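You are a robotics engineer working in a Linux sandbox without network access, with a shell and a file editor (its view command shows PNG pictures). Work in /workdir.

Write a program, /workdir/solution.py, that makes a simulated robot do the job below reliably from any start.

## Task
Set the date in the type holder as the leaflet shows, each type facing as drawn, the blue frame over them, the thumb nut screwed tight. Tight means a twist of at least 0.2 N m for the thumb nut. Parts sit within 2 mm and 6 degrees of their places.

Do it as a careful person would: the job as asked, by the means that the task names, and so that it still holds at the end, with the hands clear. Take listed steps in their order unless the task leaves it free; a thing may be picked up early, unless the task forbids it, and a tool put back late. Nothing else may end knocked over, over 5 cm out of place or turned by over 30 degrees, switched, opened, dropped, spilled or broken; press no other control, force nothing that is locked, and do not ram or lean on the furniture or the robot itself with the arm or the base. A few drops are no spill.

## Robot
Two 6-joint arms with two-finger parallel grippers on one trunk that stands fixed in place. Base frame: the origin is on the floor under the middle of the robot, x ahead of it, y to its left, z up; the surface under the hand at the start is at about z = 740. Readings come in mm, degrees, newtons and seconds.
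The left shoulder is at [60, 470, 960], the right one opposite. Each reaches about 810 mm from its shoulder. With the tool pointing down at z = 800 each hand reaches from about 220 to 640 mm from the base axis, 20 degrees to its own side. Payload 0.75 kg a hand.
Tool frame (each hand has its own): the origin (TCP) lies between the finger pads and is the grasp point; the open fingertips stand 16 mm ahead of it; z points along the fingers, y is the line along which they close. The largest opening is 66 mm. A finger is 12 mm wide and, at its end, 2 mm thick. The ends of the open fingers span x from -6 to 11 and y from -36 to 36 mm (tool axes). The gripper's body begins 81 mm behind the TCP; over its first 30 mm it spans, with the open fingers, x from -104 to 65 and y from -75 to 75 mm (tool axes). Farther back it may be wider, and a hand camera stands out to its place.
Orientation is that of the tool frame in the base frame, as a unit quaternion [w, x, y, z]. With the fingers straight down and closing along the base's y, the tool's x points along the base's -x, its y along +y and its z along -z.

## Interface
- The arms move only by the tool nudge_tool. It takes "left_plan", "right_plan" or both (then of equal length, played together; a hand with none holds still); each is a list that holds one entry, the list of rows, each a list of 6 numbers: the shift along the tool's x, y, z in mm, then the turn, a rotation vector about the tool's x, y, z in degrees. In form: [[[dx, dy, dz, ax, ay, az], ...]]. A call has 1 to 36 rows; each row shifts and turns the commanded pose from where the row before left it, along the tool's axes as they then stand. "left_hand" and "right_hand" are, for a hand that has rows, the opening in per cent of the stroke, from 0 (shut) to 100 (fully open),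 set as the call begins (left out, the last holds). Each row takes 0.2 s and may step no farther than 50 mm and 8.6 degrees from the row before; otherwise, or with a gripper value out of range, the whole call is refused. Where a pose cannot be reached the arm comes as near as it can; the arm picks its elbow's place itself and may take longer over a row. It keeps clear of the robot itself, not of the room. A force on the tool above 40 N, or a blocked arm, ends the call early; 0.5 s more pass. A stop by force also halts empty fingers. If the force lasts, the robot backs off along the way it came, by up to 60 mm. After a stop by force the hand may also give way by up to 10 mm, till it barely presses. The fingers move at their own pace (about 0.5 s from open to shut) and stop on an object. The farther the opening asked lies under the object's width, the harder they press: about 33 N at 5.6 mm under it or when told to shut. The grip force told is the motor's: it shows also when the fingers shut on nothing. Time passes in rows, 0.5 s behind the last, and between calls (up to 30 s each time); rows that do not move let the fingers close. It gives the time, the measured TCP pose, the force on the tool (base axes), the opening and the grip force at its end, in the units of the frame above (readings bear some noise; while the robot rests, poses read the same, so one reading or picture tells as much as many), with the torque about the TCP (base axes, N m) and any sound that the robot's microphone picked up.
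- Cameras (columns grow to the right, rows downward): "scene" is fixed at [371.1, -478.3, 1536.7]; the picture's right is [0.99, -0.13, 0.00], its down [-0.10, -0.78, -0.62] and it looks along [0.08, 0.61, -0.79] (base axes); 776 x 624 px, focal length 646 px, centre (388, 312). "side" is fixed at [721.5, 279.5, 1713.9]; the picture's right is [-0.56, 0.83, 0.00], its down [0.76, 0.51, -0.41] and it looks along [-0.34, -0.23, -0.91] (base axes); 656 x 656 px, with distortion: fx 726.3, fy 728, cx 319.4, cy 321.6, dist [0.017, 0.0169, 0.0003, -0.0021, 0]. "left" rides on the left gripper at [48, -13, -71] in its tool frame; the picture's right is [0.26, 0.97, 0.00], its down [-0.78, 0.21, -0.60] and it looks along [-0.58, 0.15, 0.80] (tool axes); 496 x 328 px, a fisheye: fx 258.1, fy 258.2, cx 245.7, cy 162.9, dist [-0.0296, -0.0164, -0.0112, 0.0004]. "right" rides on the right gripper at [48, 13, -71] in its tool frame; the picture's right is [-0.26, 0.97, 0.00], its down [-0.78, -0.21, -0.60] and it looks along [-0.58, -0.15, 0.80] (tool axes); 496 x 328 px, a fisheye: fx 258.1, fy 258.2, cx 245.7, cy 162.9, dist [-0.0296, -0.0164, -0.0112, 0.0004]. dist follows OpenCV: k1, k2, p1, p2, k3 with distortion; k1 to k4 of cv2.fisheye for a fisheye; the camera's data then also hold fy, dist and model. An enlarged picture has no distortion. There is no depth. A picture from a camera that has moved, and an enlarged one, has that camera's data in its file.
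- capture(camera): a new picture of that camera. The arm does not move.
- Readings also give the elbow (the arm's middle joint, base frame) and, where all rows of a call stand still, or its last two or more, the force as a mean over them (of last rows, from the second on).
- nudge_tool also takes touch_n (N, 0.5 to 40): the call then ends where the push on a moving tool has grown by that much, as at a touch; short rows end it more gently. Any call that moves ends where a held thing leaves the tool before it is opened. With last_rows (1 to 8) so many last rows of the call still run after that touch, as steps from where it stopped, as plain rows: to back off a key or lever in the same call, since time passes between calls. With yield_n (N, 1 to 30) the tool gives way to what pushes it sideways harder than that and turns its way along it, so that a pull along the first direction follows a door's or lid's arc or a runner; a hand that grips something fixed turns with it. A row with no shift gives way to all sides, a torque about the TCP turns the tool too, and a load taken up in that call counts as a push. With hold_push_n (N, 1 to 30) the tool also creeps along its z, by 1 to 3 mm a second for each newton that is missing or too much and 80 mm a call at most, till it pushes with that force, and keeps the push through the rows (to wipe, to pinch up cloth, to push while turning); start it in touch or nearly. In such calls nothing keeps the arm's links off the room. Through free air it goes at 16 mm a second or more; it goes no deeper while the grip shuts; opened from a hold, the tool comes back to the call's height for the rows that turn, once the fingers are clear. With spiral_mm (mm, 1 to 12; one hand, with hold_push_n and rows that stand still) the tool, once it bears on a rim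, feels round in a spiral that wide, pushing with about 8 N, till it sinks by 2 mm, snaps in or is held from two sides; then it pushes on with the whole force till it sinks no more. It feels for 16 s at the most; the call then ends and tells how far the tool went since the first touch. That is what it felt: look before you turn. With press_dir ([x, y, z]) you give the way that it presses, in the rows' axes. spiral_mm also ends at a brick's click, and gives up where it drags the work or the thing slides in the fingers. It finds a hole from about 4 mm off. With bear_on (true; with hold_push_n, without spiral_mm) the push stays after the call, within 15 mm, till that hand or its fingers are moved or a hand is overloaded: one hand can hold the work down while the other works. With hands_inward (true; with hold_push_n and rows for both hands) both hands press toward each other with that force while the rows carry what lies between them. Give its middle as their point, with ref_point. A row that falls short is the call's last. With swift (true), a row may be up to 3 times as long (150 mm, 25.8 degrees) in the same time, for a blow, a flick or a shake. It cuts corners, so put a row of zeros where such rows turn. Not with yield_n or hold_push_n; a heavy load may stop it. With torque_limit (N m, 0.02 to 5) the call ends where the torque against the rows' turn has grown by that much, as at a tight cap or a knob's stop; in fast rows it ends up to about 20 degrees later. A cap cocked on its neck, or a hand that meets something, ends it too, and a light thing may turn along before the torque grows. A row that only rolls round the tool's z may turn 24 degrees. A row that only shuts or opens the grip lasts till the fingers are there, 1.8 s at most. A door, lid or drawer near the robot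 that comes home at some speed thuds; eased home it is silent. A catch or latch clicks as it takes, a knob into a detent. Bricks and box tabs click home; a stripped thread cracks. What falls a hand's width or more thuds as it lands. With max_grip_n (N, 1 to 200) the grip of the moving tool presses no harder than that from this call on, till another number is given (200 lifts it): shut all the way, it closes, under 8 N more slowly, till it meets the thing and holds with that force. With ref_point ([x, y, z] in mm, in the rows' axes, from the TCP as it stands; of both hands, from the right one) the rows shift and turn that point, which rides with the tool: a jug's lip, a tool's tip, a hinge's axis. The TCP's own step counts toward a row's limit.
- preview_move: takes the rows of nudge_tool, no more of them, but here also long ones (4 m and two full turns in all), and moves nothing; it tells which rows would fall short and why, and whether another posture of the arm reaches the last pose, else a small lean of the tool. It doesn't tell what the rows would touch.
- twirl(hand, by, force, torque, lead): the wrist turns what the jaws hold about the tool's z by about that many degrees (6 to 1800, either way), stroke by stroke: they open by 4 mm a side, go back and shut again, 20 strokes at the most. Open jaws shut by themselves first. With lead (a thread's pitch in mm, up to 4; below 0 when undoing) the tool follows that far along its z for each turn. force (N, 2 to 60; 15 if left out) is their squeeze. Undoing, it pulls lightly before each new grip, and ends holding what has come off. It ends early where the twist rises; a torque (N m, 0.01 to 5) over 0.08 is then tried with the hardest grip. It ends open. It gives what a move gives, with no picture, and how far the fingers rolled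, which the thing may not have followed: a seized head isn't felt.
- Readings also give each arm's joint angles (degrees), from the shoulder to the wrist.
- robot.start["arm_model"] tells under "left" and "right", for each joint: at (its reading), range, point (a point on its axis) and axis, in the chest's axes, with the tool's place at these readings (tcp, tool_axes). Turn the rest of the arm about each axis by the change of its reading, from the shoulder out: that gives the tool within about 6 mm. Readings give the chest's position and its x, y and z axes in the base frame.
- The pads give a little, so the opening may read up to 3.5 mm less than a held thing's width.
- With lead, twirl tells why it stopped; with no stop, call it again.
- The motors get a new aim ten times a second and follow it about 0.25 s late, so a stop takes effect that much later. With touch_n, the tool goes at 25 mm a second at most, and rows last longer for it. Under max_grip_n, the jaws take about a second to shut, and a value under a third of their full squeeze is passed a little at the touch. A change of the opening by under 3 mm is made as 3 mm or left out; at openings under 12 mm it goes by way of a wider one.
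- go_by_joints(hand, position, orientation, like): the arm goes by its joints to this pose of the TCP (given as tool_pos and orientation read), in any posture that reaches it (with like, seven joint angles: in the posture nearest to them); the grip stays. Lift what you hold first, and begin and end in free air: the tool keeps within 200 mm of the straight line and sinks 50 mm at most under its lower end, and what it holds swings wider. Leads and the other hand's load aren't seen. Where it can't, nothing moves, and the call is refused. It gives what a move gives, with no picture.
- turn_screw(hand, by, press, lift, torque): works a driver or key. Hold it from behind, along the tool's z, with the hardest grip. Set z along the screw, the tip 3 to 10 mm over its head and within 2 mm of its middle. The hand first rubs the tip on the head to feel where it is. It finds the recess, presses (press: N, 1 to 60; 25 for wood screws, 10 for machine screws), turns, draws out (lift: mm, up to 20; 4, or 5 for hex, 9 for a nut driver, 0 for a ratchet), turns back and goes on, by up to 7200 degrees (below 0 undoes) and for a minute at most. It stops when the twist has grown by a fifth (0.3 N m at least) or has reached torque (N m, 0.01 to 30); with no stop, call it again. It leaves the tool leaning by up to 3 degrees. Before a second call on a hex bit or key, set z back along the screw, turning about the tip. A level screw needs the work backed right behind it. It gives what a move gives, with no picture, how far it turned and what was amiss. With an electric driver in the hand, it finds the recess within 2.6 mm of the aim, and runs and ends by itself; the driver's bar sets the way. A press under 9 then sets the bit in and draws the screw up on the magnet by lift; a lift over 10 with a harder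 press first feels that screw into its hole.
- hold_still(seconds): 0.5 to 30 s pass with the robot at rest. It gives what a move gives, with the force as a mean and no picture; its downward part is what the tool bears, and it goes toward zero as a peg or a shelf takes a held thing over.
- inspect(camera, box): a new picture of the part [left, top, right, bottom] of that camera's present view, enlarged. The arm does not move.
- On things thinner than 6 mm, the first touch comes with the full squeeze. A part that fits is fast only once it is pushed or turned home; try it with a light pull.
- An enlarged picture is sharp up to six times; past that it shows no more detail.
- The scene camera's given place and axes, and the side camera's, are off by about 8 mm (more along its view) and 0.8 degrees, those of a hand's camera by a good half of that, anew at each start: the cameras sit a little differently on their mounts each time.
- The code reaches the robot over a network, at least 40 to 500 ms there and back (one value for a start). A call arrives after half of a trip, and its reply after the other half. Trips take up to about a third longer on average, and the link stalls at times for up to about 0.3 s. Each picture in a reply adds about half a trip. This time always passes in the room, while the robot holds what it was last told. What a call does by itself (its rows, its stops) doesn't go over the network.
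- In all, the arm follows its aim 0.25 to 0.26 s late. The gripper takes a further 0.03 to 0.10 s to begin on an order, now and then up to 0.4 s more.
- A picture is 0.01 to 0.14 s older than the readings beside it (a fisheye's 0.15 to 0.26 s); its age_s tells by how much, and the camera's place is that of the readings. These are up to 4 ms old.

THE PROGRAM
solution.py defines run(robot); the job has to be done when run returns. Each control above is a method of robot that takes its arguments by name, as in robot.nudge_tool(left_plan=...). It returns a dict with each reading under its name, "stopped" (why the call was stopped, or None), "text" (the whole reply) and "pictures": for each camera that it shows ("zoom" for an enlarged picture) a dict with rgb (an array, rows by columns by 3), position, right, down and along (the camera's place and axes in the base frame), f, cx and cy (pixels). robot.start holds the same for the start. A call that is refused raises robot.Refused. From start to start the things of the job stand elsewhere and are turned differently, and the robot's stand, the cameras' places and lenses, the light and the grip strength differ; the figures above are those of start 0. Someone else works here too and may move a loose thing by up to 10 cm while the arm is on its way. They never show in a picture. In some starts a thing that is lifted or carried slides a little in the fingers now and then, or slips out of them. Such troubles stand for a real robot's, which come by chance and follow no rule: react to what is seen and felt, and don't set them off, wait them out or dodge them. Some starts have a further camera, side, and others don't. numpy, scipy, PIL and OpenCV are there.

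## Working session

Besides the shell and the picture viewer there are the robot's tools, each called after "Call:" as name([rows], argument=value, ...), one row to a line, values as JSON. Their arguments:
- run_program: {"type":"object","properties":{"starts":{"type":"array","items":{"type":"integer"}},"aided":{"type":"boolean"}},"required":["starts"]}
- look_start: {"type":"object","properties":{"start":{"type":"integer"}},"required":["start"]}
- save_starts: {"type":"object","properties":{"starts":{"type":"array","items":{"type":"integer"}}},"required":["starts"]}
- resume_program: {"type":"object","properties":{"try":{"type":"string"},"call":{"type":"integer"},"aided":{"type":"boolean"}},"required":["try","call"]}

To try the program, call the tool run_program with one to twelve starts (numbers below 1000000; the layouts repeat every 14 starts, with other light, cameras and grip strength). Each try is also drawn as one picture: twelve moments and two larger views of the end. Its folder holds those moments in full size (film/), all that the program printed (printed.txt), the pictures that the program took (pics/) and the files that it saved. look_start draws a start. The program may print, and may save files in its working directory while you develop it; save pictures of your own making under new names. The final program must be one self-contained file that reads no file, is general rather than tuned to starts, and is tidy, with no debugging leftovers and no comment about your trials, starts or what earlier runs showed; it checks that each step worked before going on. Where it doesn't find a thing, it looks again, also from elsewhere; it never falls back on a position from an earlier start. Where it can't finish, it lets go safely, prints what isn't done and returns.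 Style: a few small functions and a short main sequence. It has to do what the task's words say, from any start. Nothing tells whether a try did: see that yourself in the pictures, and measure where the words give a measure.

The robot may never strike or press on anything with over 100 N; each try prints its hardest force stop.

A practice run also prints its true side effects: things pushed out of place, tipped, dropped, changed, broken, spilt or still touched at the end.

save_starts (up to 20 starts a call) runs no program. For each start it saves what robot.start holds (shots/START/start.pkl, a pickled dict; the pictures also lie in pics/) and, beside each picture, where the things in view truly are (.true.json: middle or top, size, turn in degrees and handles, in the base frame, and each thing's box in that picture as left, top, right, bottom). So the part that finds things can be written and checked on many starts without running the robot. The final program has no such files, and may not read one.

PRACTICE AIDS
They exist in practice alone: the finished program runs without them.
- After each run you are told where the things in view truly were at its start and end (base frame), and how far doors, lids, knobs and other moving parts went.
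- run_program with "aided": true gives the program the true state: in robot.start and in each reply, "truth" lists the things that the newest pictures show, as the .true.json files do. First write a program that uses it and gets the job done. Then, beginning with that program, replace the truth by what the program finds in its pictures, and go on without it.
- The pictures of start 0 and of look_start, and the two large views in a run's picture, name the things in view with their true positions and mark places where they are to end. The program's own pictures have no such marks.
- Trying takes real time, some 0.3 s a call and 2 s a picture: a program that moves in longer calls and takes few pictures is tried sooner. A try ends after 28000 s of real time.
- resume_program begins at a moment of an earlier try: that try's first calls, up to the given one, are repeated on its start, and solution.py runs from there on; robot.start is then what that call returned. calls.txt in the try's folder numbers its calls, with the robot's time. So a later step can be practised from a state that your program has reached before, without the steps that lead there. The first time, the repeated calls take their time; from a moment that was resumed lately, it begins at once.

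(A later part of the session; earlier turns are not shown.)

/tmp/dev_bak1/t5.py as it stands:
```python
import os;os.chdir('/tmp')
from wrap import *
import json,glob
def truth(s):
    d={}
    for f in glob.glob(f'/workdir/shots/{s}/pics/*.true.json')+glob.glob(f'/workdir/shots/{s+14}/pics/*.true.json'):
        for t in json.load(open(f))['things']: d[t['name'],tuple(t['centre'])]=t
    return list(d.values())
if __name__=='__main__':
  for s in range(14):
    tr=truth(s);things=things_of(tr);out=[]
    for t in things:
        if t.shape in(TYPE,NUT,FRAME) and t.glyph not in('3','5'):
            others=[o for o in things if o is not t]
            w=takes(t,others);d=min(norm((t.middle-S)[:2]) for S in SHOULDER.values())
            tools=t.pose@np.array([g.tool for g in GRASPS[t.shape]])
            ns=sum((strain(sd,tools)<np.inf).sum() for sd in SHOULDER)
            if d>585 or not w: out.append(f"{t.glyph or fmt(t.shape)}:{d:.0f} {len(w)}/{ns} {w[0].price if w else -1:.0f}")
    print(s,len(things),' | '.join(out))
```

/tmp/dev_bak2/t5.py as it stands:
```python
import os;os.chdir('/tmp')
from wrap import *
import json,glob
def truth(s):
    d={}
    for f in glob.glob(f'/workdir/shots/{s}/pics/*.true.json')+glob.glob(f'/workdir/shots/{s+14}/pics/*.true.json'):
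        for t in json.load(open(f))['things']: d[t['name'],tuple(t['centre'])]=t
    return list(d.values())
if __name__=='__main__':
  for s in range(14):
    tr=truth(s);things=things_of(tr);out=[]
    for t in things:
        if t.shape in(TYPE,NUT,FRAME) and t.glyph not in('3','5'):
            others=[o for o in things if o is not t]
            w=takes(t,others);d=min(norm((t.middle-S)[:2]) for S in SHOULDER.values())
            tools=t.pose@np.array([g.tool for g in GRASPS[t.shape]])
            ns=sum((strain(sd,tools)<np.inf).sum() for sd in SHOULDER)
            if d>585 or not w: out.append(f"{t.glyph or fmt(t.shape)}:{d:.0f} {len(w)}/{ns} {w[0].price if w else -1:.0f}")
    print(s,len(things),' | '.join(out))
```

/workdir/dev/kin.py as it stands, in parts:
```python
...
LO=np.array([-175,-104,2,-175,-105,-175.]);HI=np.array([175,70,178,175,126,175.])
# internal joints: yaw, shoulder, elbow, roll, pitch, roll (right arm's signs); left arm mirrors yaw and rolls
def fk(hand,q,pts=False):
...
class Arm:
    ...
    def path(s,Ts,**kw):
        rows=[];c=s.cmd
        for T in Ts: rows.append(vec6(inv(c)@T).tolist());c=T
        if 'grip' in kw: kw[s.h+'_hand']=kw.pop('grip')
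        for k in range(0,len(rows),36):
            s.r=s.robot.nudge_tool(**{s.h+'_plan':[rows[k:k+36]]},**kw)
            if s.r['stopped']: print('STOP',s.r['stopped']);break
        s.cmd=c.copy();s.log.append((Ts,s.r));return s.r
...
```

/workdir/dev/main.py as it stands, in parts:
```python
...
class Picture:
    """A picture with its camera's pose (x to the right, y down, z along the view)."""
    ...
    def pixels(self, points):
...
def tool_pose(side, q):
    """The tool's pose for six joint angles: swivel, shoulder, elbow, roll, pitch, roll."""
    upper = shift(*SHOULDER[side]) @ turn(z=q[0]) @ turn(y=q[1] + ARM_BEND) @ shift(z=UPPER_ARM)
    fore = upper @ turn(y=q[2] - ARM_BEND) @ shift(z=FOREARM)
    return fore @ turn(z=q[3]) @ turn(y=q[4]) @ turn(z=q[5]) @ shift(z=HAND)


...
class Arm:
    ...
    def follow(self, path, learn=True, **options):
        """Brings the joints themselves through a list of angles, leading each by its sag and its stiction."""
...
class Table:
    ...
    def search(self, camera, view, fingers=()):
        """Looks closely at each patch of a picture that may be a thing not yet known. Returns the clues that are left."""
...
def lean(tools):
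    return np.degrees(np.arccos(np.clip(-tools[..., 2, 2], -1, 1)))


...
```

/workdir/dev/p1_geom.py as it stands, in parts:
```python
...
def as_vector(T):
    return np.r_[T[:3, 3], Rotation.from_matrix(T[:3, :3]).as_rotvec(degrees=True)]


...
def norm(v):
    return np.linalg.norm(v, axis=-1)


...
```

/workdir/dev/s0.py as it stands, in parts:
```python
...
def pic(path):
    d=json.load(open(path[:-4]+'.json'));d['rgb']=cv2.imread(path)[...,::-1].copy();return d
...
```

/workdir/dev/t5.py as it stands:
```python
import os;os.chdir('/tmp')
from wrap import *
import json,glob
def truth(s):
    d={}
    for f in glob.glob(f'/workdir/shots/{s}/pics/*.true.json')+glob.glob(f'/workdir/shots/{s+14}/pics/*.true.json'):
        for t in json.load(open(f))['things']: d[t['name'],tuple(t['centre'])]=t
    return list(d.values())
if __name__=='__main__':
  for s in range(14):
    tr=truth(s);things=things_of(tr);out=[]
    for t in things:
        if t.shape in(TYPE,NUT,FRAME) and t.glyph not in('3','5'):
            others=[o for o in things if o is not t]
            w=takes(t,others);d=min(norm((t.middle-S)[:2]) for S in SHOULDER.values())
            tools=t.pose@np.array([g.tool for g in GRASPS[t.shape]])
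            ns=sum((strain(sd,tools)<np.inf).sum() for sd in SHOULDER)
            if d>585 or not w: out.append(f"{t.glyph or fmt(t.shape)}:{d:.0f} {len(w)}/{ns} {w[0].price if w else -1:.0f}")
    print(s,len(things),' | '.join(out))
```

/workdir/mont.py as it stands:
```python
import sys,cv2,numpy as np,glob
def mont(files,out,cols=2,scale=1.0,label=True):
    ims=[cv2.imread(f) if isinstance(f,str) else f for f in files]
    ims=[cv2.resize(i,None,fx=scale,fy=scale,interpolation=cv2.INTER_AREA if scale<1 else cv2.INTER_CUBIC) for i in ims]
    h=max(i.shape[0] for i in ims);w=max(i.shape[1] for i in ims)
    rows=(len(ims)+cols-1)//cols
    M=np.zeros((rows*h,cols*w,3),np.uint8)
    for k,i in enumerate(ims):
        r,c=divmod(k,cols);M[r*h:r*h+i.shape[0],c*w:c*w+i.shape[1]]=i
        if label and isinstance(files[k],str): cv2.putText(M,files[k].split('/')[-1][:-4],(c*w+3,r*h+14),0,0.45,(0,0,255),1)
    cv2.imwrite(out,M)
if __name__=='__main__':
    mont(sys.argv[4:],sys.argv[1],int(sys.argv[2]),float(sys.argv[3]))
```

Call:
run_program(starts=[95,99,94,97])

```text
start 95: the program ran to its end; ended at 1468 s after 661 calls; force stops 1, the hardest at 40 N; side effects: none; picture: runs/047_start95/film.png
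truly, at the start (base frame, mm): type holder middle [560.0, 44.0, 761.0], turned -13.0 degrees; figure one type middle [614.0, -46.0, 755.0], turned 31.0 degrees; letter kay type middle [435.0, -98.0, 755.0], turned -99.0 degrees; figure two type middle [473.0, -401.0, 755.0], turned 85.0 degrees; figure seven type middle [415.0, -235.0, 755.0], turned 119.0 degrees; figure two type middle [762.0, -324.0, 755.0], turned 146.0 degrees; blue clamp frame middle [609.0, 291.0, 758.0], turned -108.0 degrees; thumb nut middle [414.0, 241.0, 746.0], turned 116.0 degrees; figure five type middle [576.0, -226.0, 763.0], turned -90.0 degrees; frame rest middle [609.0, 291.0, 748.0], turned -108.0 degrees; type board middle [605.0, -295.0, 744.0], turned -90.0 degrees; figure three type middle [634.0, -295.0, 763.0], turned -90.0 degrees; blue dosing cup middle [540.0, 515.0, 758.0], turned -90.0 degrees
truly, at the end (base frame, mm): type holder middle [409.0, 150.0, 761.0], turned 15.0 degrees; figure one type middle [440.0, 159.0, 767.0], turned 15.0 degrees; letter kay type middle [398.0, 147.0, 767.0], turned 15.0 degrees; figure two type middle [422.0, 153.0, 767.0], turned 14.0 degrees; figure seven type middle [466.0, 165.0, 767.0], turned 15.0 degrees; figure two type middle [484.0, 170.0, 767.0], turned 14.0 degrees; blue clamp frame middle [441.0, 158.0, 768.0], turned -166.0 degrees; thumb nut middle [526.0, 181.0, 776.0], turned 85.0 degrees
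Setback: a part is not where it was.
Setback: the right arm was stopped: stopped in row 9 (right hand): the held thing left the tool; the commanded pose is now the measured one.
Setback: a part has been moved.
The date is set, the frame is on and the nut is tight.

start 99: the program ran to its end; ended at 1390 s after 657 calls; force stops 0; side effects: none; picture: runs/047_start99/film.png
truly, at the start (base frame, mm): type holder middle [341.0, 176.0, 761.0], turned 75.0 degrees; figure one type middle [517.0, -346.0, 748.0], turned 115.0 degrees; letter kay type middle [692.0, -298.0, 755.0], turned 157.0 degrees; figure two type middle [348.0, -372.0, 755.0], turned 0.0 degrees; figure seven type middle [435.0, -176.0, 760.0], turned -122.0 degrees; figure two type middle [291.0, -31.0, 755.0], turned -166.0 degrees; blue clamp frame middle [507.0, 304.0, 758.0], turned -86.0 degrees; thumb nut middle [540.0, 108.0, 746.0], turned -6.0 degrees; figure five type middle [481.0, -154.0, 763.0], turned -102.0 degrees; type board middle [496.0, -227.0, 744.0], turned -102.0 degrees; figure three type middle [524.0, -233.0, 763.0], turned -102.0 degrees; frame rest middle [507.0, 304.0, 748.0], turned -86.0 degrees; date type leaflet middle [719.0, -41.0, 873.0], turned -88.0 degrees
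truly, at the end (base frame, mm): type holder middle [341.0, 176.0, 761.0], turned 75.0 degrees; figure one type middle [185.0, -191.0, 753.0], turned 91.0 degrees; letter kay type middle [692.0, -298.0, 755.0], turned 157.0 degrees; figure two type middle [348.0, -372.0, 755.0], turned 0.0 degrees; figure seven type middle [356.0, 232.0, 767.0], turned 75.0 degrees; figure two type middle [361.0, 250.0, 767.0], turned 75.0 degrees; blue clamp frame middle [507.0, 304.0, 758.0], turned -86.0 degrees; thumb nut middle [540.0, 108.0, 746.0], turned -6.0 degrees
Setback: the right arm was stopped: stopped in row 7 (right hand): the held thing left the tool; the commanded pose is now the measured one.
Setback: the right arm was stopped: stopped in row 35 (right hand): the held thing left the tool; the commanded pose is now the measured one.
Setback: a part was not found.
Setback: a part was not found.
Setback: a part was not found.
Setback: a part was not found.
Setback: a part was not found.
Setback: a part was not found.
Setback: a part was not found.
Setback: a part was not found.
Setback: a part was not found.
Setback: a part was not found.
Setback: a part was not found.
Setback: a part was not found.
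Setback: a part was not found.
Setback: a part was not found.
Not done: type 1, type 2, type K, frame, thumb nut

start 94: the program ran to its end; ended at 893 s after 472 calls; force stops 0; side effects: none; picture: runs/047_start94/film.png
truly, at the start (base frame, mm): type holder middle [418.0, 161.0, 761.0], turned -179.0 degrees; figure one type middle [411.0, -216.0, 755.0], turned -26.0 degrees; letter kay type middle [611.0, -264.0, 755.0], turned 32.0 degrees; figure two type middle [391.0, 66.0, 755.0], turned 106.0 degrees; figure seven type middle [474.0, -290.0, 755.0], turned -112.0 degrees; figure two type middle [289.0, -65.0, 755.0], turned -143.0 degrees; blue clamp frame middle [536.0, 398.0, 758.0], turned -77.0 degrees; thumb nut middle [440.0, 47.0, 746.0], turned -106.0 degrees; figure five type middle [476.0, -76.0, 763.0], turned -90.0 degrees; type board middle [505.0, -145.0, 744.0], turned -90.0 degrees; figure three type middle [534.0, -145.0, 763.0], turned -90.0 degrees
truly, at the end (base frame, mm): type holder middle [416.0, 174.0, 761.0], turned 172.0 degrees; figure one type middle [385.0, 178.0, 767.0], turned 172.0 degrees; letter kay type middle [428.0, 172.0, 767.0], turned 172.0 degrees; figure two type middle [340.0, 184.0, 767.0], turned 172.0 degrees; figure seven type middle [358.0, 181.0, 767.0], turned 172.0 degrees; figure two type middle [403.0, 175.0, 767.0], turned 172.0 degrees; blue clamp frame middle [384.0, 178.0, 768.0], turned 172.0 degrees; thumb nut middle [297.0, 191.0, 776.0], turned -56.0 degrees
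Setback: a part is not where it was.
The date is set, the frame is on and the nut is tight.

start 97: the program ran to its end; ended at 936 s after 515 calls; force stops 0; side effects: none; picture: runs/047_start97/film.png
truly, at the start (base frame, mm): type holder middle [441.0, -80.0, 761.0], turned 7.0 degrees; figure one type middle [487.0, -427.0, 755.0], turned -7.0 degrees; letter kay type middle [290.0, -452.0, 755.0], turned 126.0 degrees; figure two type middle [378.0, -166.0, 755.0], turned 11.0 degrees; figure seven type middle [620.0, -132.0, 755.0], turned -26.0 degrees; figure two type middle [462.0, -160.0, 755.0], turned -139.0 degrees; blue clamp frame middle [568.0, 164.0, 758.0], turned -118.0 degrees; thumb nut middle [448.0, 263.0, 746.0], turned -135.0 degrees; figure five type middle [476.0, -226.0, 763.0], turned -90.0 degrees; figure three type middle [534.0, -295.0, 763.0], turned -90.0 degrees; type board middle [505.0, -295.0, 744.0], turned -90.0 degrees
truly, at the end (base frame, mm): type holder middle [398.0, -129.0, 761.0], turned -1.0 degrees; figure one type middle [429.0, -129.0, 767.0], turned 0.0 degrees; letter kay type middle [386.0, -128.0, 767.0], turned -1.0 degrees; figure two type middle [411.0, -129.0, 767.0], turned 0.0 degrees; figure seven type middle [456.0, -129.0, 767.0], turned -1.0 degrees; figure two type middle [474.0, -130.0, 767.0], turned -1.0 degrees; blue clamp frame middle [430.0, -129.0, 768.0], turned -1.0 degrees; thumb nut middle [518.0, -130.0, 776.0], turned -17.0 degrees; figure five type middle [476.0, -226.0, 763.0], turned -90.0 degrees
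The date is set, the frame is on and the nut is tight.
```

```bash
cd /workdir; grep "MOVE\|FAILED\|LOOK" runs/047_start99/log.txt | cut -c1-220 | head -40; grep "MOVE\|FAILED\|LOOK\|nip" runs/047_start95/log.txt | cut -c1-220 | head -40
```

```text
[33] MOVE 0 fit TYPE 2 [279.6 -37.5 754.5] left 30.90 10.00 19.30 [44.5  0.  12.   0.   0.   0. ]
[65] MOVE 1 set_down TYPE 7 [ 424.  -187.1  760.2] right 39.51 34.07 15.40 [330. -40. 740.   0.   0. -80.]
[88] MOVE 1 fit TYPE 7 [327.3 -44.1 754.5] left 19.05 0.00 19.30 [26.  0. 12.  0.  0.  0.]
[119] LOOK right [ 484.7 -368.4  858.   -46.6  173.9    0. ]
[123] MOVE 2 set_down TYPE None [ 505.1 -350.6  756.3] right 52.55 40.00 19.30 [330. -40. 740.   0.   0. -80.]
[135] FAILED the right arm was stopped: stopped in row 7 (right hand): the held thing left the tool; the commanded pose is now the measured one
[161] LOOK right [ 480.3 -367.6  858.    46.6  173.9   -0. ]
[165] MOVE 2 set_down TYPE None [ 503.9 -372.6  748. ] right 63.52 40.00 19.30 [330. -40. 740.   0.   0. -60.]
[182] FAILED the right arm was stopped: stopped in row 35 (right hand): the held thing left the tool; the commanded pose is now the measured one
[206] LOOK left [312.9 182.  870.5  46.6 173.9  -0. ]
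[210] LOOK right [ 420. -260.  940.    0.  180.    0.]
[214] LOOK left [420. 260. 940.   0. 180.   0.]
[218] LOOK right [400. -40. 940.   0. 180.   0.]
[222] LOOK right [ 300. -380.  940.    0.  180.    0.]
[226] LOOK left [300. 120. 940.   0. 180.   0.]
[228] FAILED a part was not found
[239] LOOK left [312.9 182.  870.5  46.6 173.9  -0. ]
[243] LOOK right [ 420. -260.  940.    0.  180.    0.]
[247] LOOK left [420. 260. 940.   0. 180.   0.]
[251] LOOK right [400. -40. 940.   0. 180.   0.]
[255] LOOK right [ 300. -380.  940.    0.  180.    0.]
[259] LOOK left [300. 120. 940.   0. 180.   0.]
[261] FAILED a part was not found
[272] LOOK left [312.9 182.  870.5  46.6 173.9  -0. ]
[276] LOOK right [ 420. -260.  940.    0.  180.    0.]
[280] LOOK left [420. 260. 940.   0. 180.   0.]
[284] LOOK right [400. -40. 940.   0. 180.   0.]
[288] LOOK right [ 300. -380.  940.    0.  180.    0.]
[292] LOOK left [300. 120. 940.   0. 180.   0.]
[294] FAILED a part was not found
[305] LOOK left [312.9 182.  870.5  46.6 173.9  -0. ]
[309] LOOK right [ 420. -260.  940.    0.  180.    0.]
[313] LOOK left [420. 260. 940.   0. 180.   0.]
[317] LOOK right [400. -40. 940.   0. 180.   0.]
[321] LOOK right [ 300. -380.  940.    0.  180.    0.]
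[325] LOOK left [300. 120. 940.   0. 180.   0.]
[327] FAILED a part was not found
[338] LOOK left [312.9 182.  870.5  46.6 173.9  -0. ]
[342] LOOK right [ 420. -260.  940.    0.  180.    0.]
[346] LOOK left [420. 260. 940.   0. 180.   0.]
[30] MOVE 0 drag shape None [560.9  24.6 760.5] left 52.45 30.00 47.60 [442.7 107.7 740.   -0.    0.   -0.2]
[69] MOVE 0 set_down TYPE 2 [ 476.3 -412.5  754.5] right 12.65 0.00 19.30 [330. -60. 740.   0.   0. 100.]
[93] MOVE 0 fit TYPE 2 [332.5 -54.6 754.5] left 1.20 0.00 19.30 [44.5  0.  12.   0.   0.   0. ]
[98] FAILED a part is not where it was
[121] LOOK right [ 715.3 -362.9  852.9 -154.8  -41.5  -56.3]
[126] MOVE 0 set_down TYPE 2 [ 759.2 -347.4  754.5] right 117.12 50.00 15.10 [330. -20. 740.   0.   0. 180.]
[155] LOOK right [378.9 -72.9 864.5 -46.6 173.9   0. ]
[159] MOVE 0 fit TYPE 2 [333.8 -19.7 754.5] left 16.66 10.00 19.30 [44.5  0.  12.   0.   0.   0. ]
[197] MOVE 1 set_down TYPE 7 [ 418.4 -248.8  754.5] right 29.17 0.00 19.30 [330.   0. 740.   0.   0. -80.]
[224] MOVE 1 fit TYPE 7 [332.4   5.8 754.5] left 19.05 0.00 19.30 [26.  0. 12.  0.  0.  0.]
[262] MOVE 2 set_down TYPE 1 [614.1 -63.3 754.5] right 48.89 40.00 19.30 [450.  20. 740.   0.   0.  20.]
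[275] FAILED the right arm was stopped: stopped in row 9 (right hand): the held thing left the tool; the commanded pose is now the measured one
[298] LOOK left [522.   38.1 849.2  61.7 148.9 -10.9]
[302] MOVE 2 set_down TYPE None [569.8 -11.7 753.3] right 70.99 43.68 15.40 [444.   18.9 745.9 -20.8  17.4 -78.6]
[330] LOOK left [438.4  42.1 864.5  68.9 166.3  -0. ]
[333] MOVE 2 fit TYPE 1 [455.7  20.3 754.5] left 14.85 0.00 19.30 [-1.1  0.  12.   0.   0.   0. ]
[363] MOVE 3 fit TYPE 2 [397.9 -61.9 754.5] left 33.11 10.00 19.30 [-19.6   0.   12.    0.    0.    0. ]
[405] MOVE 4 set_down TYPE K [ 437.8 -114.4  754.5] right 4.22 0.00 19.30 [370. -40. 740.   0.   0. -80.]
[434] MOVE 4 fit TYPE K [372.7 -35.7 754.5] left 1.20 0.00 19.30 [-44.6   0.   12.    0.    0.    0. ]
[467] MOVE 5 set_down FRAME None [605.4 254.3 765.3] left 143.81 11.44 9.50 [450. 300. 740.   0.   0.   0.]
[470] FAILED a part has been moved
[487] LOOK left [586.7 244.7 874.8 -46.6 173.9   0. ]
[490] MOVE 5 fit FRAME None [620.2 278.  755. ] left 75.76 2.50 41.40 [ 0.  0. 25.  0.  0.  0.]
[530] MOVE 6 fit NUT None [417.2 216.9 746. ] left 19.05 0.00 27 [ 88.    0.   37.7   0.    0.  -30. ]
[656] nip 0.09 [0.0, 0.03, 0.01, 0.24, 0.37, 0.46] [25.8, 25.6, 25.1, 24.9, 24.9, 24.9] 33.30
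```

View /workdir/runs/047_start99/film.png

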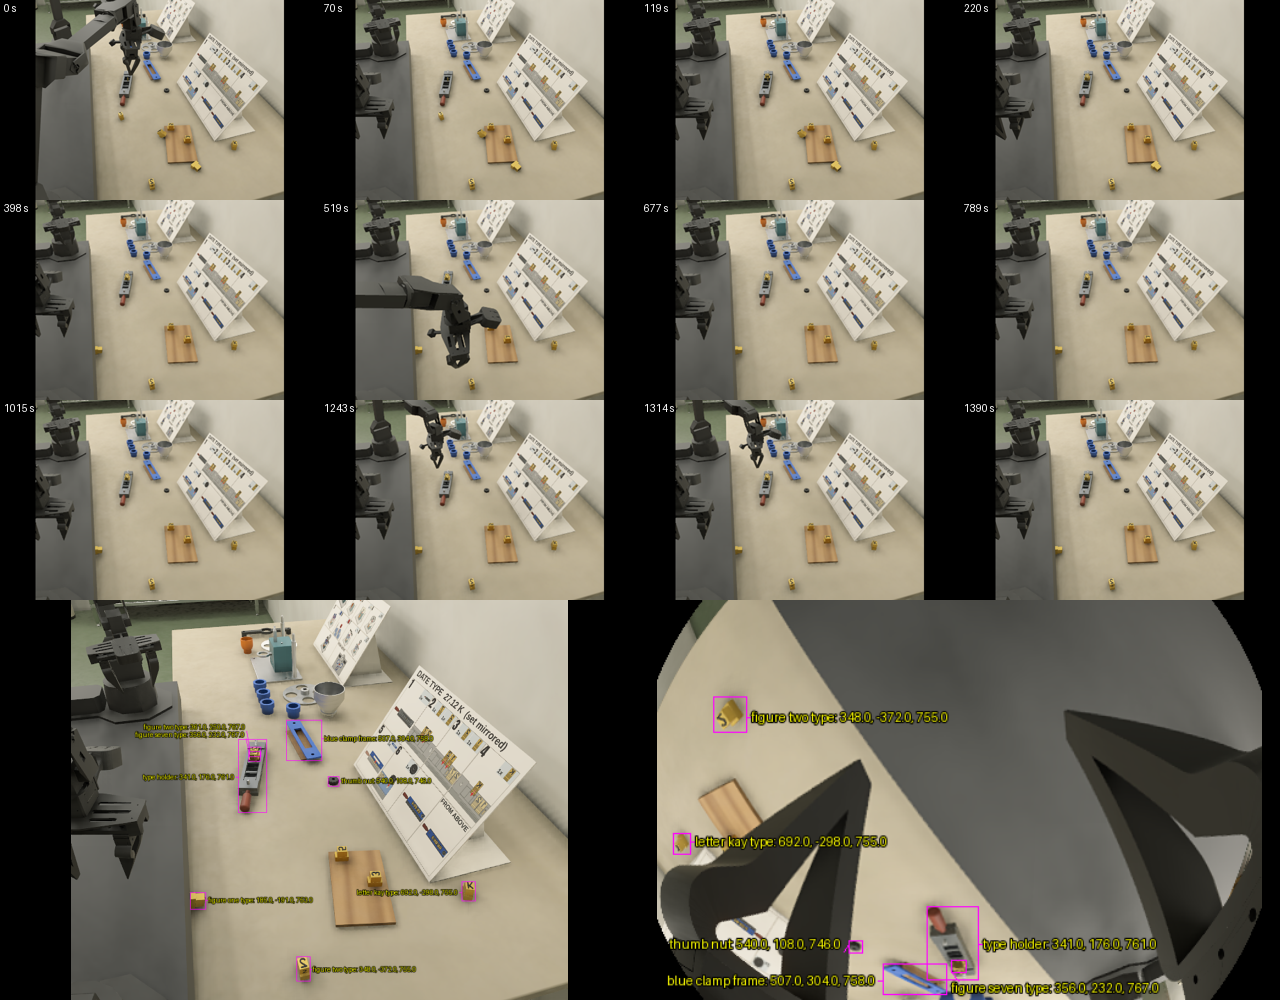

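```bash
cd /workdir; sed -n '1,400p' runs/047_start99/log.txt | grep -n "^\[1[78][0-9]\]" | cut -c1-260; cat dev/wrap.py; ls runs/047_start99/pics | sed -n '150,215p' | grep png | tr '\n' ' '
```

```text
91:[170] sight 61 right TYPE 0.86 gap 42.00 in tool [19.9 -0.3 55.3] moved [ 0.1  0.5  0.1 -0.6 -0.2  0.5]
92:[174] sight 62 right TYPE 0.83 gap 33.90 in tool [20.6  0.3 32.3] moved [ 0.   0.2  0.5 -0.1  0.2 -0. ]
93:[180] grip 19.20 19.30 [-0.6  0.1 -0.6  0.1 -0.1 -0. ]
94:[182] REPLY nudge_tool stopped in row 35 (right hand): the held thing left the tool; the commanded pose is now the measured one
95:[182] FAILED the right arm was stopped: stopped in row 35 (right hand): the held thing left the tool; the commanded pose is now the measured one
96:[189] examine 63 LEAFLET 1.00 None [712.6 -46.1 734.7   0.2   0.9 -87.3]
"""dev helpers: notes, overlays, truth."""
import main,cv2,numpy as np,time,pickle
from main import *
np.set_printoptions(precision=1,suppress=True,linewidth=200)
NAMES={id(v):k for k,v in vars(main).items() if isinstance(v,Shape)}
N=[0];LOG=open('log.txt','w');ROBOT=[None]
def draw(P,sh,T,bl=(),im=None):
    im=P.rgb[...,::-1].copy() if im is None else im
    for u in outline(P,sh,T,bl)[1]: cv2.circle(im,tuple((u*16).astype(int)),14,(0,0,255),-1,cv2.LINE_AA,4)
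    return im
def fmt(a):
    if isinstance(a,Shape): return NAMES.get(id(a),'shape')
    if isinstance(a,(float,np.floating)): return f'{a:.2f}'
    if isinstance(a,tuple): return '('+' '.join(map(fmt,a))+')'
    return str(a)
def note(*a):
    if a[0] in('sight','load'):
        tag,sh,found,arm,P,T,bl=a[:7];N[0]+=1
        d=[] if len(a)<8 else ['moved',np.r_[Thing(sh,T).middle-Thing(sh,a[7]).middle,as_vector(T@inv(a[7]))[3:]]]
        cv2.imwrite(f'o{N[0]:03d}_{tag}.jpg',draw(P,sh,T,bl))
        a=(tag,N[0],arm.side,sh,found,'gap',arm.gap,'in tool',as_vector(inv(arm.pose)@T)[:3],*d)
    if a[0]=='examine':
        tag,sh,found,g,P,T,bl=a;N[0]+=1
        cv2.imwrite(f'o{N[0]:03d}_{tag}.jpg',draw(P,sh,T,bl) if T is not None else P.rgb[...,::-1])
        a=(tag,N[0],sh,found,g,None if T is None else as_vector(T))
    print(f'[{ROBOT[0].n}]' if ROBOT[0] else '',*map(fmt,a),file=LOG,flush=True)
main.note=note
class Spy:
    def __init__(s,r): s.r=r;s.start=r.start;s.Refused=r.Refused;s.n=0;s.last=r.start;ROBOT[0]=s
    def __getattr__(s,k):
        def f(**kw):
            s.last=getattr(s.r,k)(**kw);s.n+=1
            odd=[l for l in s.last['text'].split('\n') if l and not l.startswith(('left_','right_','chest','time_s','left joints allow','right joints allow','stops so far'))]
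            if odd and k not in('capture','inspect'): print(f'[{s.n}] REPLY',k,' | '.join(odd)[:300],file=LOG,flush=True)
            return s.last
        return f
GL=dict(one='1',two='2',three='3',five='5',seven='7',kay='K')
def things_of(truth):
    out=[]
    for t in (truth['things'] if isinstance(truth,dict) else truth):
        n=t['name'];W=shift(*t['centre'][:2],t['foot_top_z'][0])@turn(z=t['yaw'])
        if n=='type holder': out.append(Thing(HOLDER,W@shift(32.5)))
        elif n.endswith(' type'): out.append(Thing(TYPE,W,GL[n.split()[1]]))
        elif n=='thumb nut': out.append(Thing(NUT,W))
        elif n=='blue clamp frame': out.append(Thing(FRAME,W))
        elif n=='frame rest': out.append(Thing(REST,W))
        elif n=='type board': out.append(Thing(BOARD,W))
    return out
def true_spots(things):
    g=np.array([(x,y) for x in range(270,620,15) for y in range(-400,401,15)],float)
    P=np.c_[g,np.full(len(g),TABLE+3)]
    room=np.min([t.shape.distance(carry(inv(t.pose),P)) for t in things],axis=0)
    return np.c_[g,0.5*np.maximum(60-room,0)+0.2*np.maximum(330-g[:,0],0)][room>28]
_follow=Arm.follow
def follow(s,path,learn=True,**o):
    q0=s.q;d=s.drift.copy();_follow(s,path,learn,**o)
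    with open('follow.txt','a') as f: print(ROBOT[0].n,int(s.side=='left'),int(learn),len(path),*np.r_[q0,path[-1],path[-1] if s.aim is None else joints(s.side,s.aim),s.q,d].round(3),file=f)
Arm.follow=follow

def resumed(robot,s):
    st=dict(robot.start);p=pickle.load(open(f'/workdir/shots/{s}/start.pkl','rb'));st['pictures']=p['pictures'];now=dict(st)
    robot.start=p;A={k:Arm(robot,k) for k in SHOULDER}
    for a in A.values(): a.reply=now
    return A
def park(a,things):
    a.twist=np.eye(4);a.offset=np.zeros(3)
    a.travel(tool_pose(a.side,np.array([80 if a.side=='right' else -80,-30,135,0,75,0.])),things)

def compare(found,true):
    """errors of found things against the truth"""
    out=[];left=list(found)
    for t in true:
        c=[f for f in left if f.shape is t.shape or (t.shape is HOLDER and f.shape.radius>130 and f.shape is not LEAFLET)]
        f=min(c,key=lambda f:norm(f.middle-t.middle),default=None)
        name=t.glyph or fmt(t.shape)
        if f is None or norm(f.middle-t.middle)>50: out.append(name+':MISSING');continue
        left.remove(f);tw=list(t.shape.twins)+([turn(z=180)] if t.shape in(BOARD,REST) else [])
        ang=min(apart(f.pose@w,t.pose)[1] for w in tw)
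        out.append(f"{name}{'' if f.glyph==t.glyph else '='+str(f.glyph)}:{norm((f.middle-t.middle)[:2]):.0f}/{(f.middle-t.middle)[2]:.0f}/{ang:.0f}")
    return ' '.join(out+[f'EXTRA {fmt(f.shape)}{f.glyph}{f.middle}' for f in left if f.shape is not LEAFLET])

import hashlib
REC=[None]
def sid(sh):
    if id(sh) in NAMES: return NAMES[id(sh)]
    for d in range(8):
        if assembly(d) is sh: return ('assembly',d)
    for g in range(70):
        if finger_shape(g) is sh: return ('finger_shape',g)
def unsid(n): return getattr(main,n) if isinstance(n,str) else getattr(main,n[0])(n[1])
def record(kind,P,sh,T,span,bl,res):
    REC[0]=REC[0] or open('rec.pkl','wb')
    pickle.dump(dict(kind=kind,n=ROBOT[0].n,o=N[0]+1,h=hashlib.md5(np.ascontiguousarray(P.rgb).tobytes()).hexdigest(),cam=P.pose,shape=sid(sh),pose=T,span=span,bl=[(sid(b.shape),b.pose) for b in bl],res=res),REC[0]);REC[0].flush()
_locate=main.locate;DEPTH=[0]
def locate_rec(P,sh,T,span,bl,trust=FREE):
    DEPTH[0]+=1
    try: res=_locate(P,sh,T,span,bl,trust)
    finally: DEPTH[0]-=1
    if ROBOT[0] and not DEPTH[0]: record('locate',P,sh,T,span,bl,res)
    return res
main.locate=locate_rec
_find_load=main.find_load
def find_load_rec(arm,P):
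    if ROBOT[0]: record('load',P,arm.load.shape,arm.pose@arm.load.pose,0,[arm.fingers],None)
    before=arm.load.pose;res=_find_load(arm,P);d=as_vector(arm.load.pose@inv(before));d[:3]=carry(arm.load.pose,[arm.load.shape.middle])[0]-carry(before,[arm.load.shape.middle])[0]
    if norm(d[:3])>2.5 or norm(d[3:])>3.5: note('SLID',d)
    return res
main.find_load=find_load_rec
_tick=Table.tick_off
def tick(s,part): _tick(s,part);note('DONE',s.done)
Table.tick_off=tick
221_zoom.png 222_zoom.png 223_zoom.png 224_zoom.png 225_zoom.png 226_zoom.png 227_zoom.png 231_zoom.png 235_scene.png 238_left.png 242_right.png 247_left.png 251_right.png 256_right.png 260_left.png 262_scene.png 263_zoom.png 264_zoom.png 265_zoom.png 266_zoom.png 267_zoom.png 268_zoom.png 269_zoom.png 270_zoom.png 273_left.png 277_right.png 282_left.png 286_right.png 291_right.png 295_left.png 297_scene.png 298_zoom.png 299_zoom.png 
```

```bash
cd /workdir; awk '$1>=180 && $1<=187' runs/047_start99/follow.txt | cut -c1-250; sed -n 181,192p runs/047_start99/calls.txt; cd dev; cat > /tmp/p.py <<'E'
from s0 import *
F=[list(map(float,l.split())) for l in open('/workdir/runs/047_start99/follow.txt')]
for f in F:
    if 180<=f[0]<=187: print(f[:4],as_vector(tool_pose('right',f[4:10])),as_vector(tool_pose('right',f[10:16])))
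E
./py /tmp/p.py; cd ..; python3 mont.py v/a.png 3 1.3 runs/047_start99/pics/242_right.png runs/047_start99/pics/251_right.png runs/047_start99/pics/256_right.png runs/047_start99/pics/260_left.png runs/047_start99/pics/238_left.png runs/047_start99/pics/247_left.png
```

```text
181 0 1 9 -4.01 47.505 85.459 39.595 65.166 48.1 -4.01 39.525 86.032 37.728 70.953 53.086 -4.022 37.762 85.282 37.886 71.07 53.341 -4.023 40.065 85.337 37.501 71.246 53.318 0.012 0.085 -0.023 -0.208 -0.117 0.095
187 0 1 6 33.568 37.14 91.635 55.905 61.438 -96.324 30.815 34.578 91.765 53.853 64.622 -95.501 30.545 32.947 90.996 53.803 64.622 -95.151 30.893 34.817 91.486 53.573 64.525 -95.356 0.0 0.0 0.0 0.0 0.0 0.0
181 349.1 s nudge_tool
182 357.5 s nudge_tool
183 358.4 s go_by_joints
184 359.3 s nudge_tool
185 360.2 s nudge_tool
186 362.1 s nudge_tool
187 364.0 s nudge_tool
188 369.2 s nudge_tool
189 369.4 s capture
190 370.1 s inspect
191 372.1 s inspect
192 372.9 s inspect
[181.0, 0.0, 1.0, 9.0] [ 514.4 -386.   754.5  -90.5 -117.7  -32.1] [ 514.4 -386.   819.3  -90.5 -117.7  -32.1]
[187.0, 0.0, 1.0, 6.0] [ 376.   -85.9  838.5 -114.   100.9   62. ] [ 386.5 -105.5  858.6 -114.   100.9   62. ]
```

View /workdir/v/a.png

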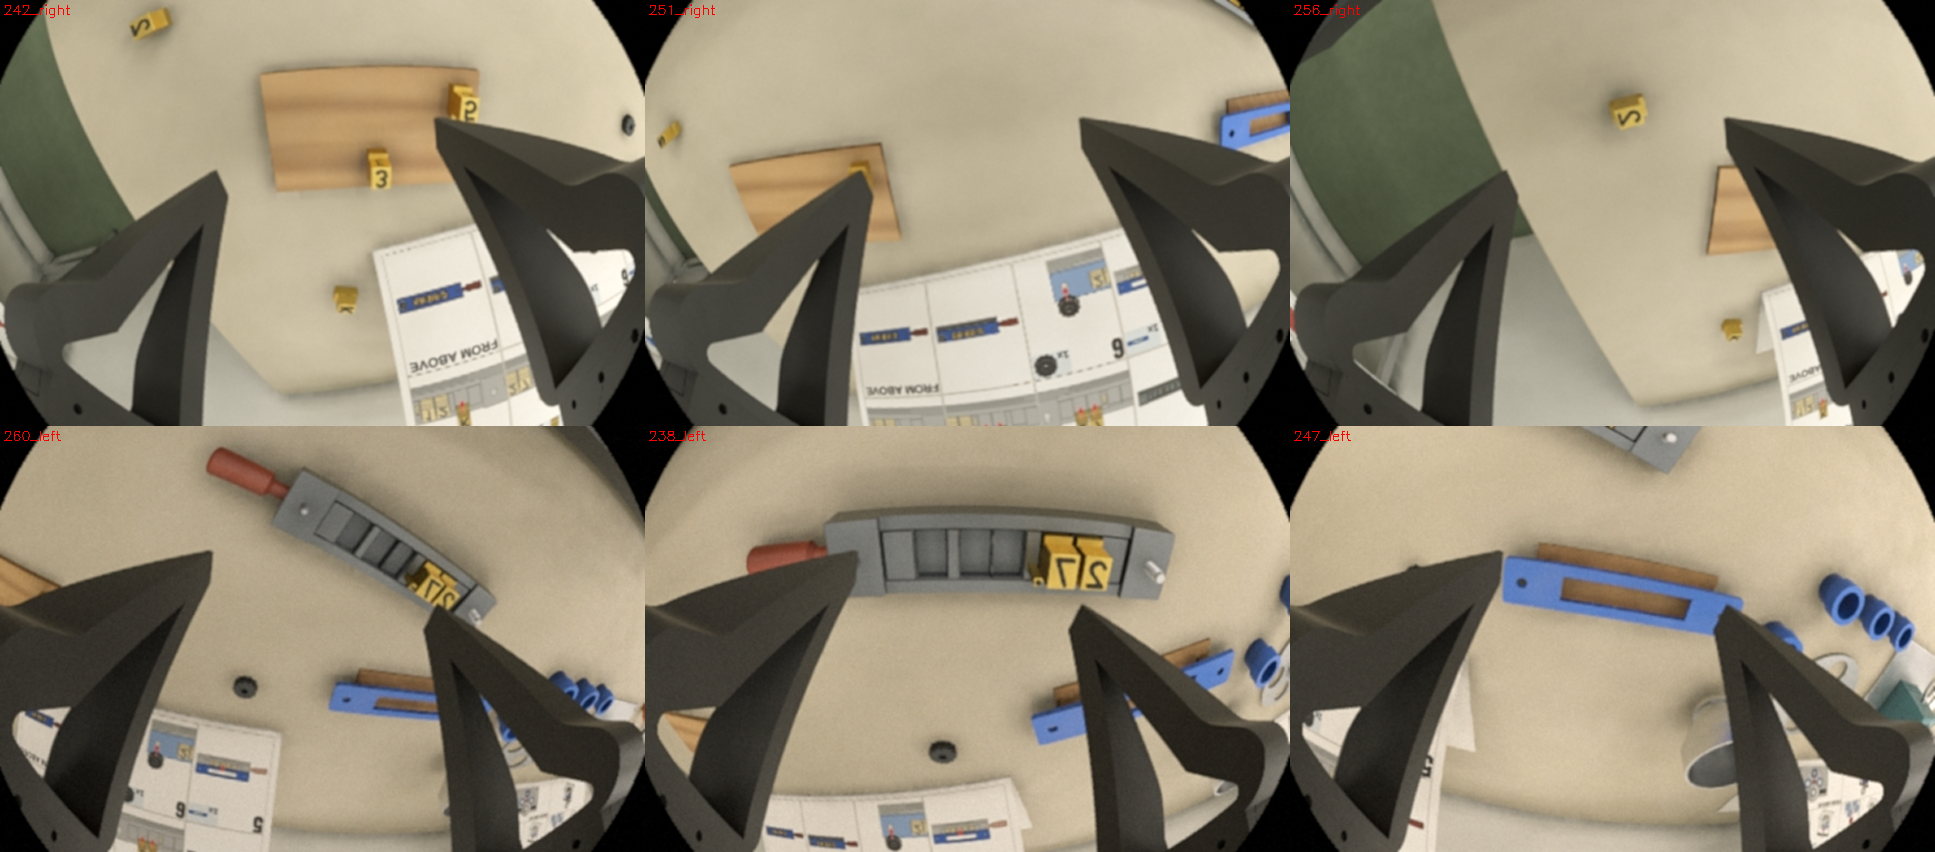

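```bash
cd /workdir/dev; cat > /tmp/p.py <<'E'
from s0 import *
import re
for d in sorted(glob.glob('/workdir/runs/*/')):
    if not os.path.exists(d+'log.txt') or not os.path.exists(d+'follow.txt'): continue
    L=open(d+'log.txt').read().split('\n');F=[list(map(float,l.split())) for l in open(d+'follow.txt')]
    mv=None
    for i,l in enumerate(L):
        if ' MOVE ' in l: mv=l
        if 'FAILED' in l and 'left the tool' in l and mv:
            n=int(l[1:l.index(']')]);side='left' if 'left arm' in l else 'right';row=re.search(r'row (\d+)',l)
            f=next((f for f in F if f[0]>n and f[1]==(side=='left')),None);nx=next((x for x in L[i:] if ' MOVE ' in x),None)
            if not f: continue
            T=tool_pose(side,f[4:10]);g=lambda x:np.array(re.search(r'\[([^\]]*)\]',x[x.index('MOVE'):]).group(1).split(),float)
            p=g(nx) if nx else np.zeros(3)
            print(d.split('/')[-2],n,mv.split()[3:5],'row',row and row.group(1),'from',g(mv)[:2].round(),'hand',T[:3,3].round(),'lean %.0f'%lean(T),'->',p.round(),nx and nx.split()[4:6],'d',(p-T[:3,3])[:2].round(),'%.0f'%norm((p-T[:3,3])[:2]))
E
./py /tmp/p.py
```

```text
029_start42 152 ['set_down', 'TYPE'] row 6 from [576. -91.] hand [585. -88. 815.] lean 31 -> [572. -91. 754.] ['TYPE', '2'] d [-13.  -3.] 13
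029_start47 171 ['fit', 'TYPE'] row 1 from [418.   8.] hand [489. 134. 800.] lean 9 -> [0. 0. 0.] None d [-489. -134.] 506
031_start57 106 ['fit', 'TYPE'] row 9 from [393.  35.] hand [347. 175. 914.] lean 2 -> [ 349. -348.  754.] ['TYPE', '2'] d [   3. -523.] 523
031_start57 384 ['fit', 'TYPE'] row 6 from [344.  -2.] hand [341. -36. 810.] lean 4 -> [341.   1. 754.] ['TYPE', '1'] d [ 0. 37.] 37
031_start57 455 ['set_down', 'TYPE'] row 6 from [499. 198.] hand [504. 171. 804.] lean 4 -> [506. 206. 753.] ['TYPE', 'None'] d [ 1. 35.] 35
031_start57 765 ['set_down', 'TYPE'] row 8 from [426. -37.] hand [421. -66. 823.] lean 13 -> [424.   0. 748.] ['TYPE', 'None'] d [ 3. 67.] 67
034_start61 218 ['fit', 'TYPE'] row 6 from [396.  -6.] hand [397.  14. 810.] lean 3 -> [403.  -0. 754.] ['TYPE', '2'] d [  6. -14.] 16
037_start65 66 ['fit', 'NUT'] row 23 from [482. -43.] hand [ 360. -131.  826.] lean 3 -> [ 392. -120.  781.] ['NUT', 'None'] d [32. 11.] 34
038_start56 44 ['fit', 'TYPE'] row 1 from [ 343. -223.] hand [ 333. -226.  835.] lean 9 -> [602. -82. 754.] ['TYPE', '2'] d [269. 144.] 305
038_start60 142 ['fit', 'TYPE'] row 8 from [471.  56.] hand [480.  82. 831.] lean 1 -> [514.  36. 748.] ['TYPE', 'None'] d [ 35. -46.] 58
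038_start62 44 ['set_down', 'TYPE'] row 7 from [555.  21.] hand [540.  19. 805.] lean 33 -> [545.  29. 754.] ['TYPE', '2'] d [5. 9.] 11
038_start62 103 ['set_down', 'TYPE'] row 4 from [545.  29.] hand [374.   3. 805.] lean 28 -> [ 618. -163.  754.] ['TYPE', '2'] d [ 244. -166.] 295
038_start64 393 ['fit', 'FRAME'] row 6 from [502. 370.] hand [505. 365. 817.] lean 4 -> [509. 370. 757.] ['FRAME', 'None'] d [4. 5.] 6
041_start67 183 ['fit', 'TYPE'] row 5 from [332. -34.] hand [325. -51. 810.] lean 5 -> [330. -42. 754.] ['TYPE', '7'] d [6. 9.] 10
041_start69 274 ['fit', 'TYPE'] row 7 from [ 295. -447.] hand [ 288. -446.  821.] lean 2 -> [ 315. -457.  748.] ['TYPE', 'None'] d [ 27. -11.] 29
043_start75 237 ['fit', 'TYPE'] row 24 from [415.  18.] hand [459. 107. 828.] lean 3 -> [389.  18. 754.] ['TYPE', 'None'] d [-71. -88.] 113
043_start75 452 ['fit', 'FRAME'] row 33 from [601. 350.] hand [496. 147. 837.] lean 2 -> [512. 150. 786.] ['FRAME', 'None'] d [16.  3.] 16
043_start77 301 ['fit', 'FRAME'] row 29 from [572. 226.] hand [485. 107. 847.] lean 4 -> [500. 113. 742.] ['FRAME', 'None'] d [15.  5.] 16
043_start81 139 ['set_down', 'TYPE'] row 5 from [ 417. -214.] hand [ 415. -237.  805.] lean 1 -> [ 413. -205.  754.] ['TYPE', '7'] d [-2. 32.] 32
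043_start81 607 ['fit', 'FRAME'] row 6 from [615. 324.] hand [610. 290. 814.] lean 3 -> [615. 328. 760.] ['FRAME', 'None'] d [ 5. 38.] 39
043_start81 647 ['fit', 'FRAME'] row 6 from [615. 328.] hand [560. 223. 839.] lean 3 -> [566. 293. 754.] ['FRAME', 'None'] d [ 6. 70.] 70
043_start81 686 ['fit', 'FRAME'] row 7 from [566. 293.] hand [516. 197. 837.] lean 6 -> [534. 253. 749.] ['FRAME', 'None'] d [18. 56.] 59
047_start95 275 ['set_down', 'TYPE'] row 9 from [614. -63.] hand [607. -49. 832.] lean 40 -> [570. -12. 753.] ['TYPE', 'None'] d [-37.  37.] 52
047_start99 135 ['set_down', 'TYPE'] row 7 from [ 505. -351.] hand [ 524. -364.  803.] lean 39 -> [ 504. -373.  748.] ['TYPE', 'None'] d [-20.  -9.] 22
047_start99 182 ['set_down', 'TYPE'] row 35 from [ 504. -373.] hand [376. -86. 839.] lean 47 -> [0. 0. 0.] None d [-376.   86.] 386
```

```bash
cd /workdir; python3 - <<'E'
from PIL import Image
import glob
fs=['runs/047_start99/pics/262_scene.png']+[f'shots/{s}/pics/000_scene.png' for s in (1,2,3,9,10)]
W=Image.new('RGB',(3*776,2*624))
for i,f in enumerate(fs): W.paste(Image.open(f).resize((776,624)),((i%3)*776,(i//3)*624))
W.resize((1746,936)).save('v/a.png')
E
grep -h -A3 '"position"' runs/047_start99/pics/262_scene.json | head -5
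```

```text
{"position": [264.4, -740.2, 1420.1], "right": [0.9644, -0.2644, 0.0], "down": [-0.1702, -0.6207, -0.7653], "along": [0.2024, 0.7381, -0.6436], "f": 671.5, "cx": 388.0, "cy": 312.0, "age_s": 0.045}
```

View /workdir/v/a.png

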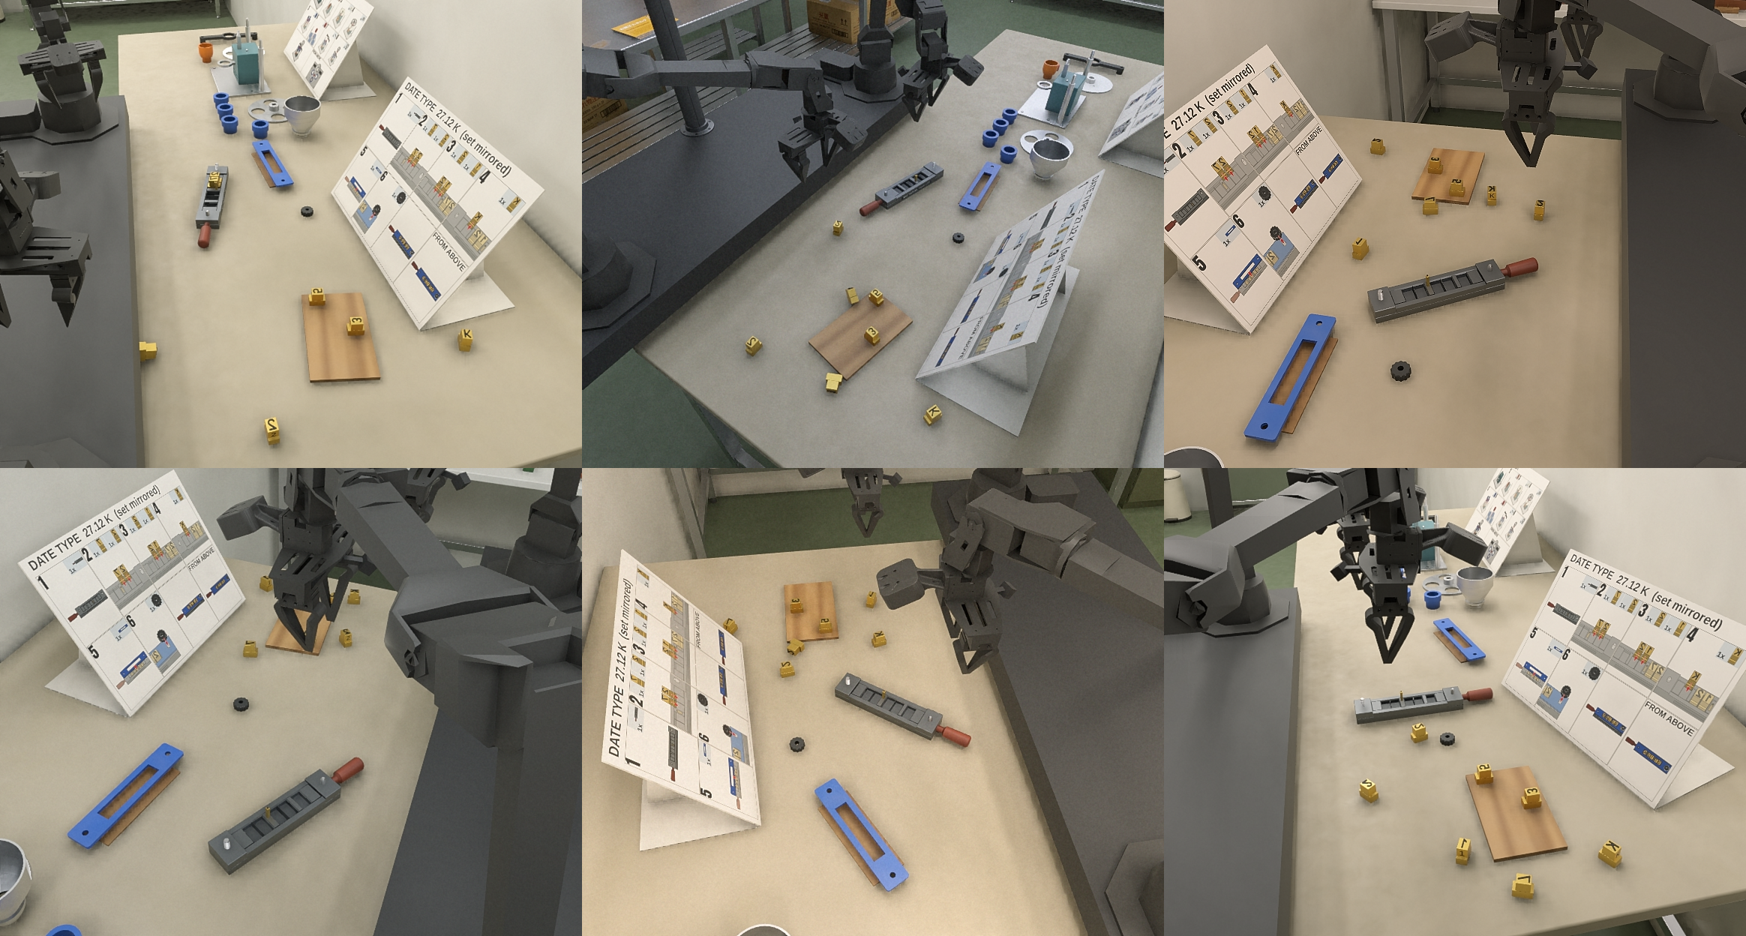

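```bash
cd /workdir/dev; cat > /tmp/p.py <<'E'
from s0 import *
tiles=[]
fs=['/workdir/runs/047_start99/pics/262_scene.png']+[f'/workdir/shots/{s}/pics/000_scene.png' for s in (1,2,9,10,7,11,13)]
for f in fs:
    P=Picture(pic(f));im=np.ascontiguousarray(P.rgb.copy());im=(np.sqrt(im/255)*255).astype(np.uint8);k=1
    for x,z,c in ((170,740,(255,0,0)),(170,840,(0,255,0)),(170,800,(0,255,255)),(208,840,(0,0,255))):
        for y in range(-400,401,40):
            u=P.pixels(np.array([x,y,z],float));cv2.circle(im,tuple(u.round().astype(int)),2,c,-1)
    tiles.append(cv2.resize(im,(620,500),interpolation=cv2.INTER_AREA));print(P.eye)
tiles.append(tiles[0]*0)
cv2.imwrite('/workdir/v/a.png',np.vstack([np.hstack(tiles[i:i+3]) for i in range(0,9,3)])[...,::-1])
E
./py /tmp/p.py
```

```text
[ 264.4 -740.2 1420.1]
[ 767.6 -598.2 1489.3]
[ 275.6  776.2 1422.3]
[ 511.4  612.3 1568.2]
[ 291.7 -722.6 1377.1]
[ 828.8 -415.9 1644.8]
[ 414.7 -536.9 1662. ]
[ 597.9 -602.8 1649.5]
```

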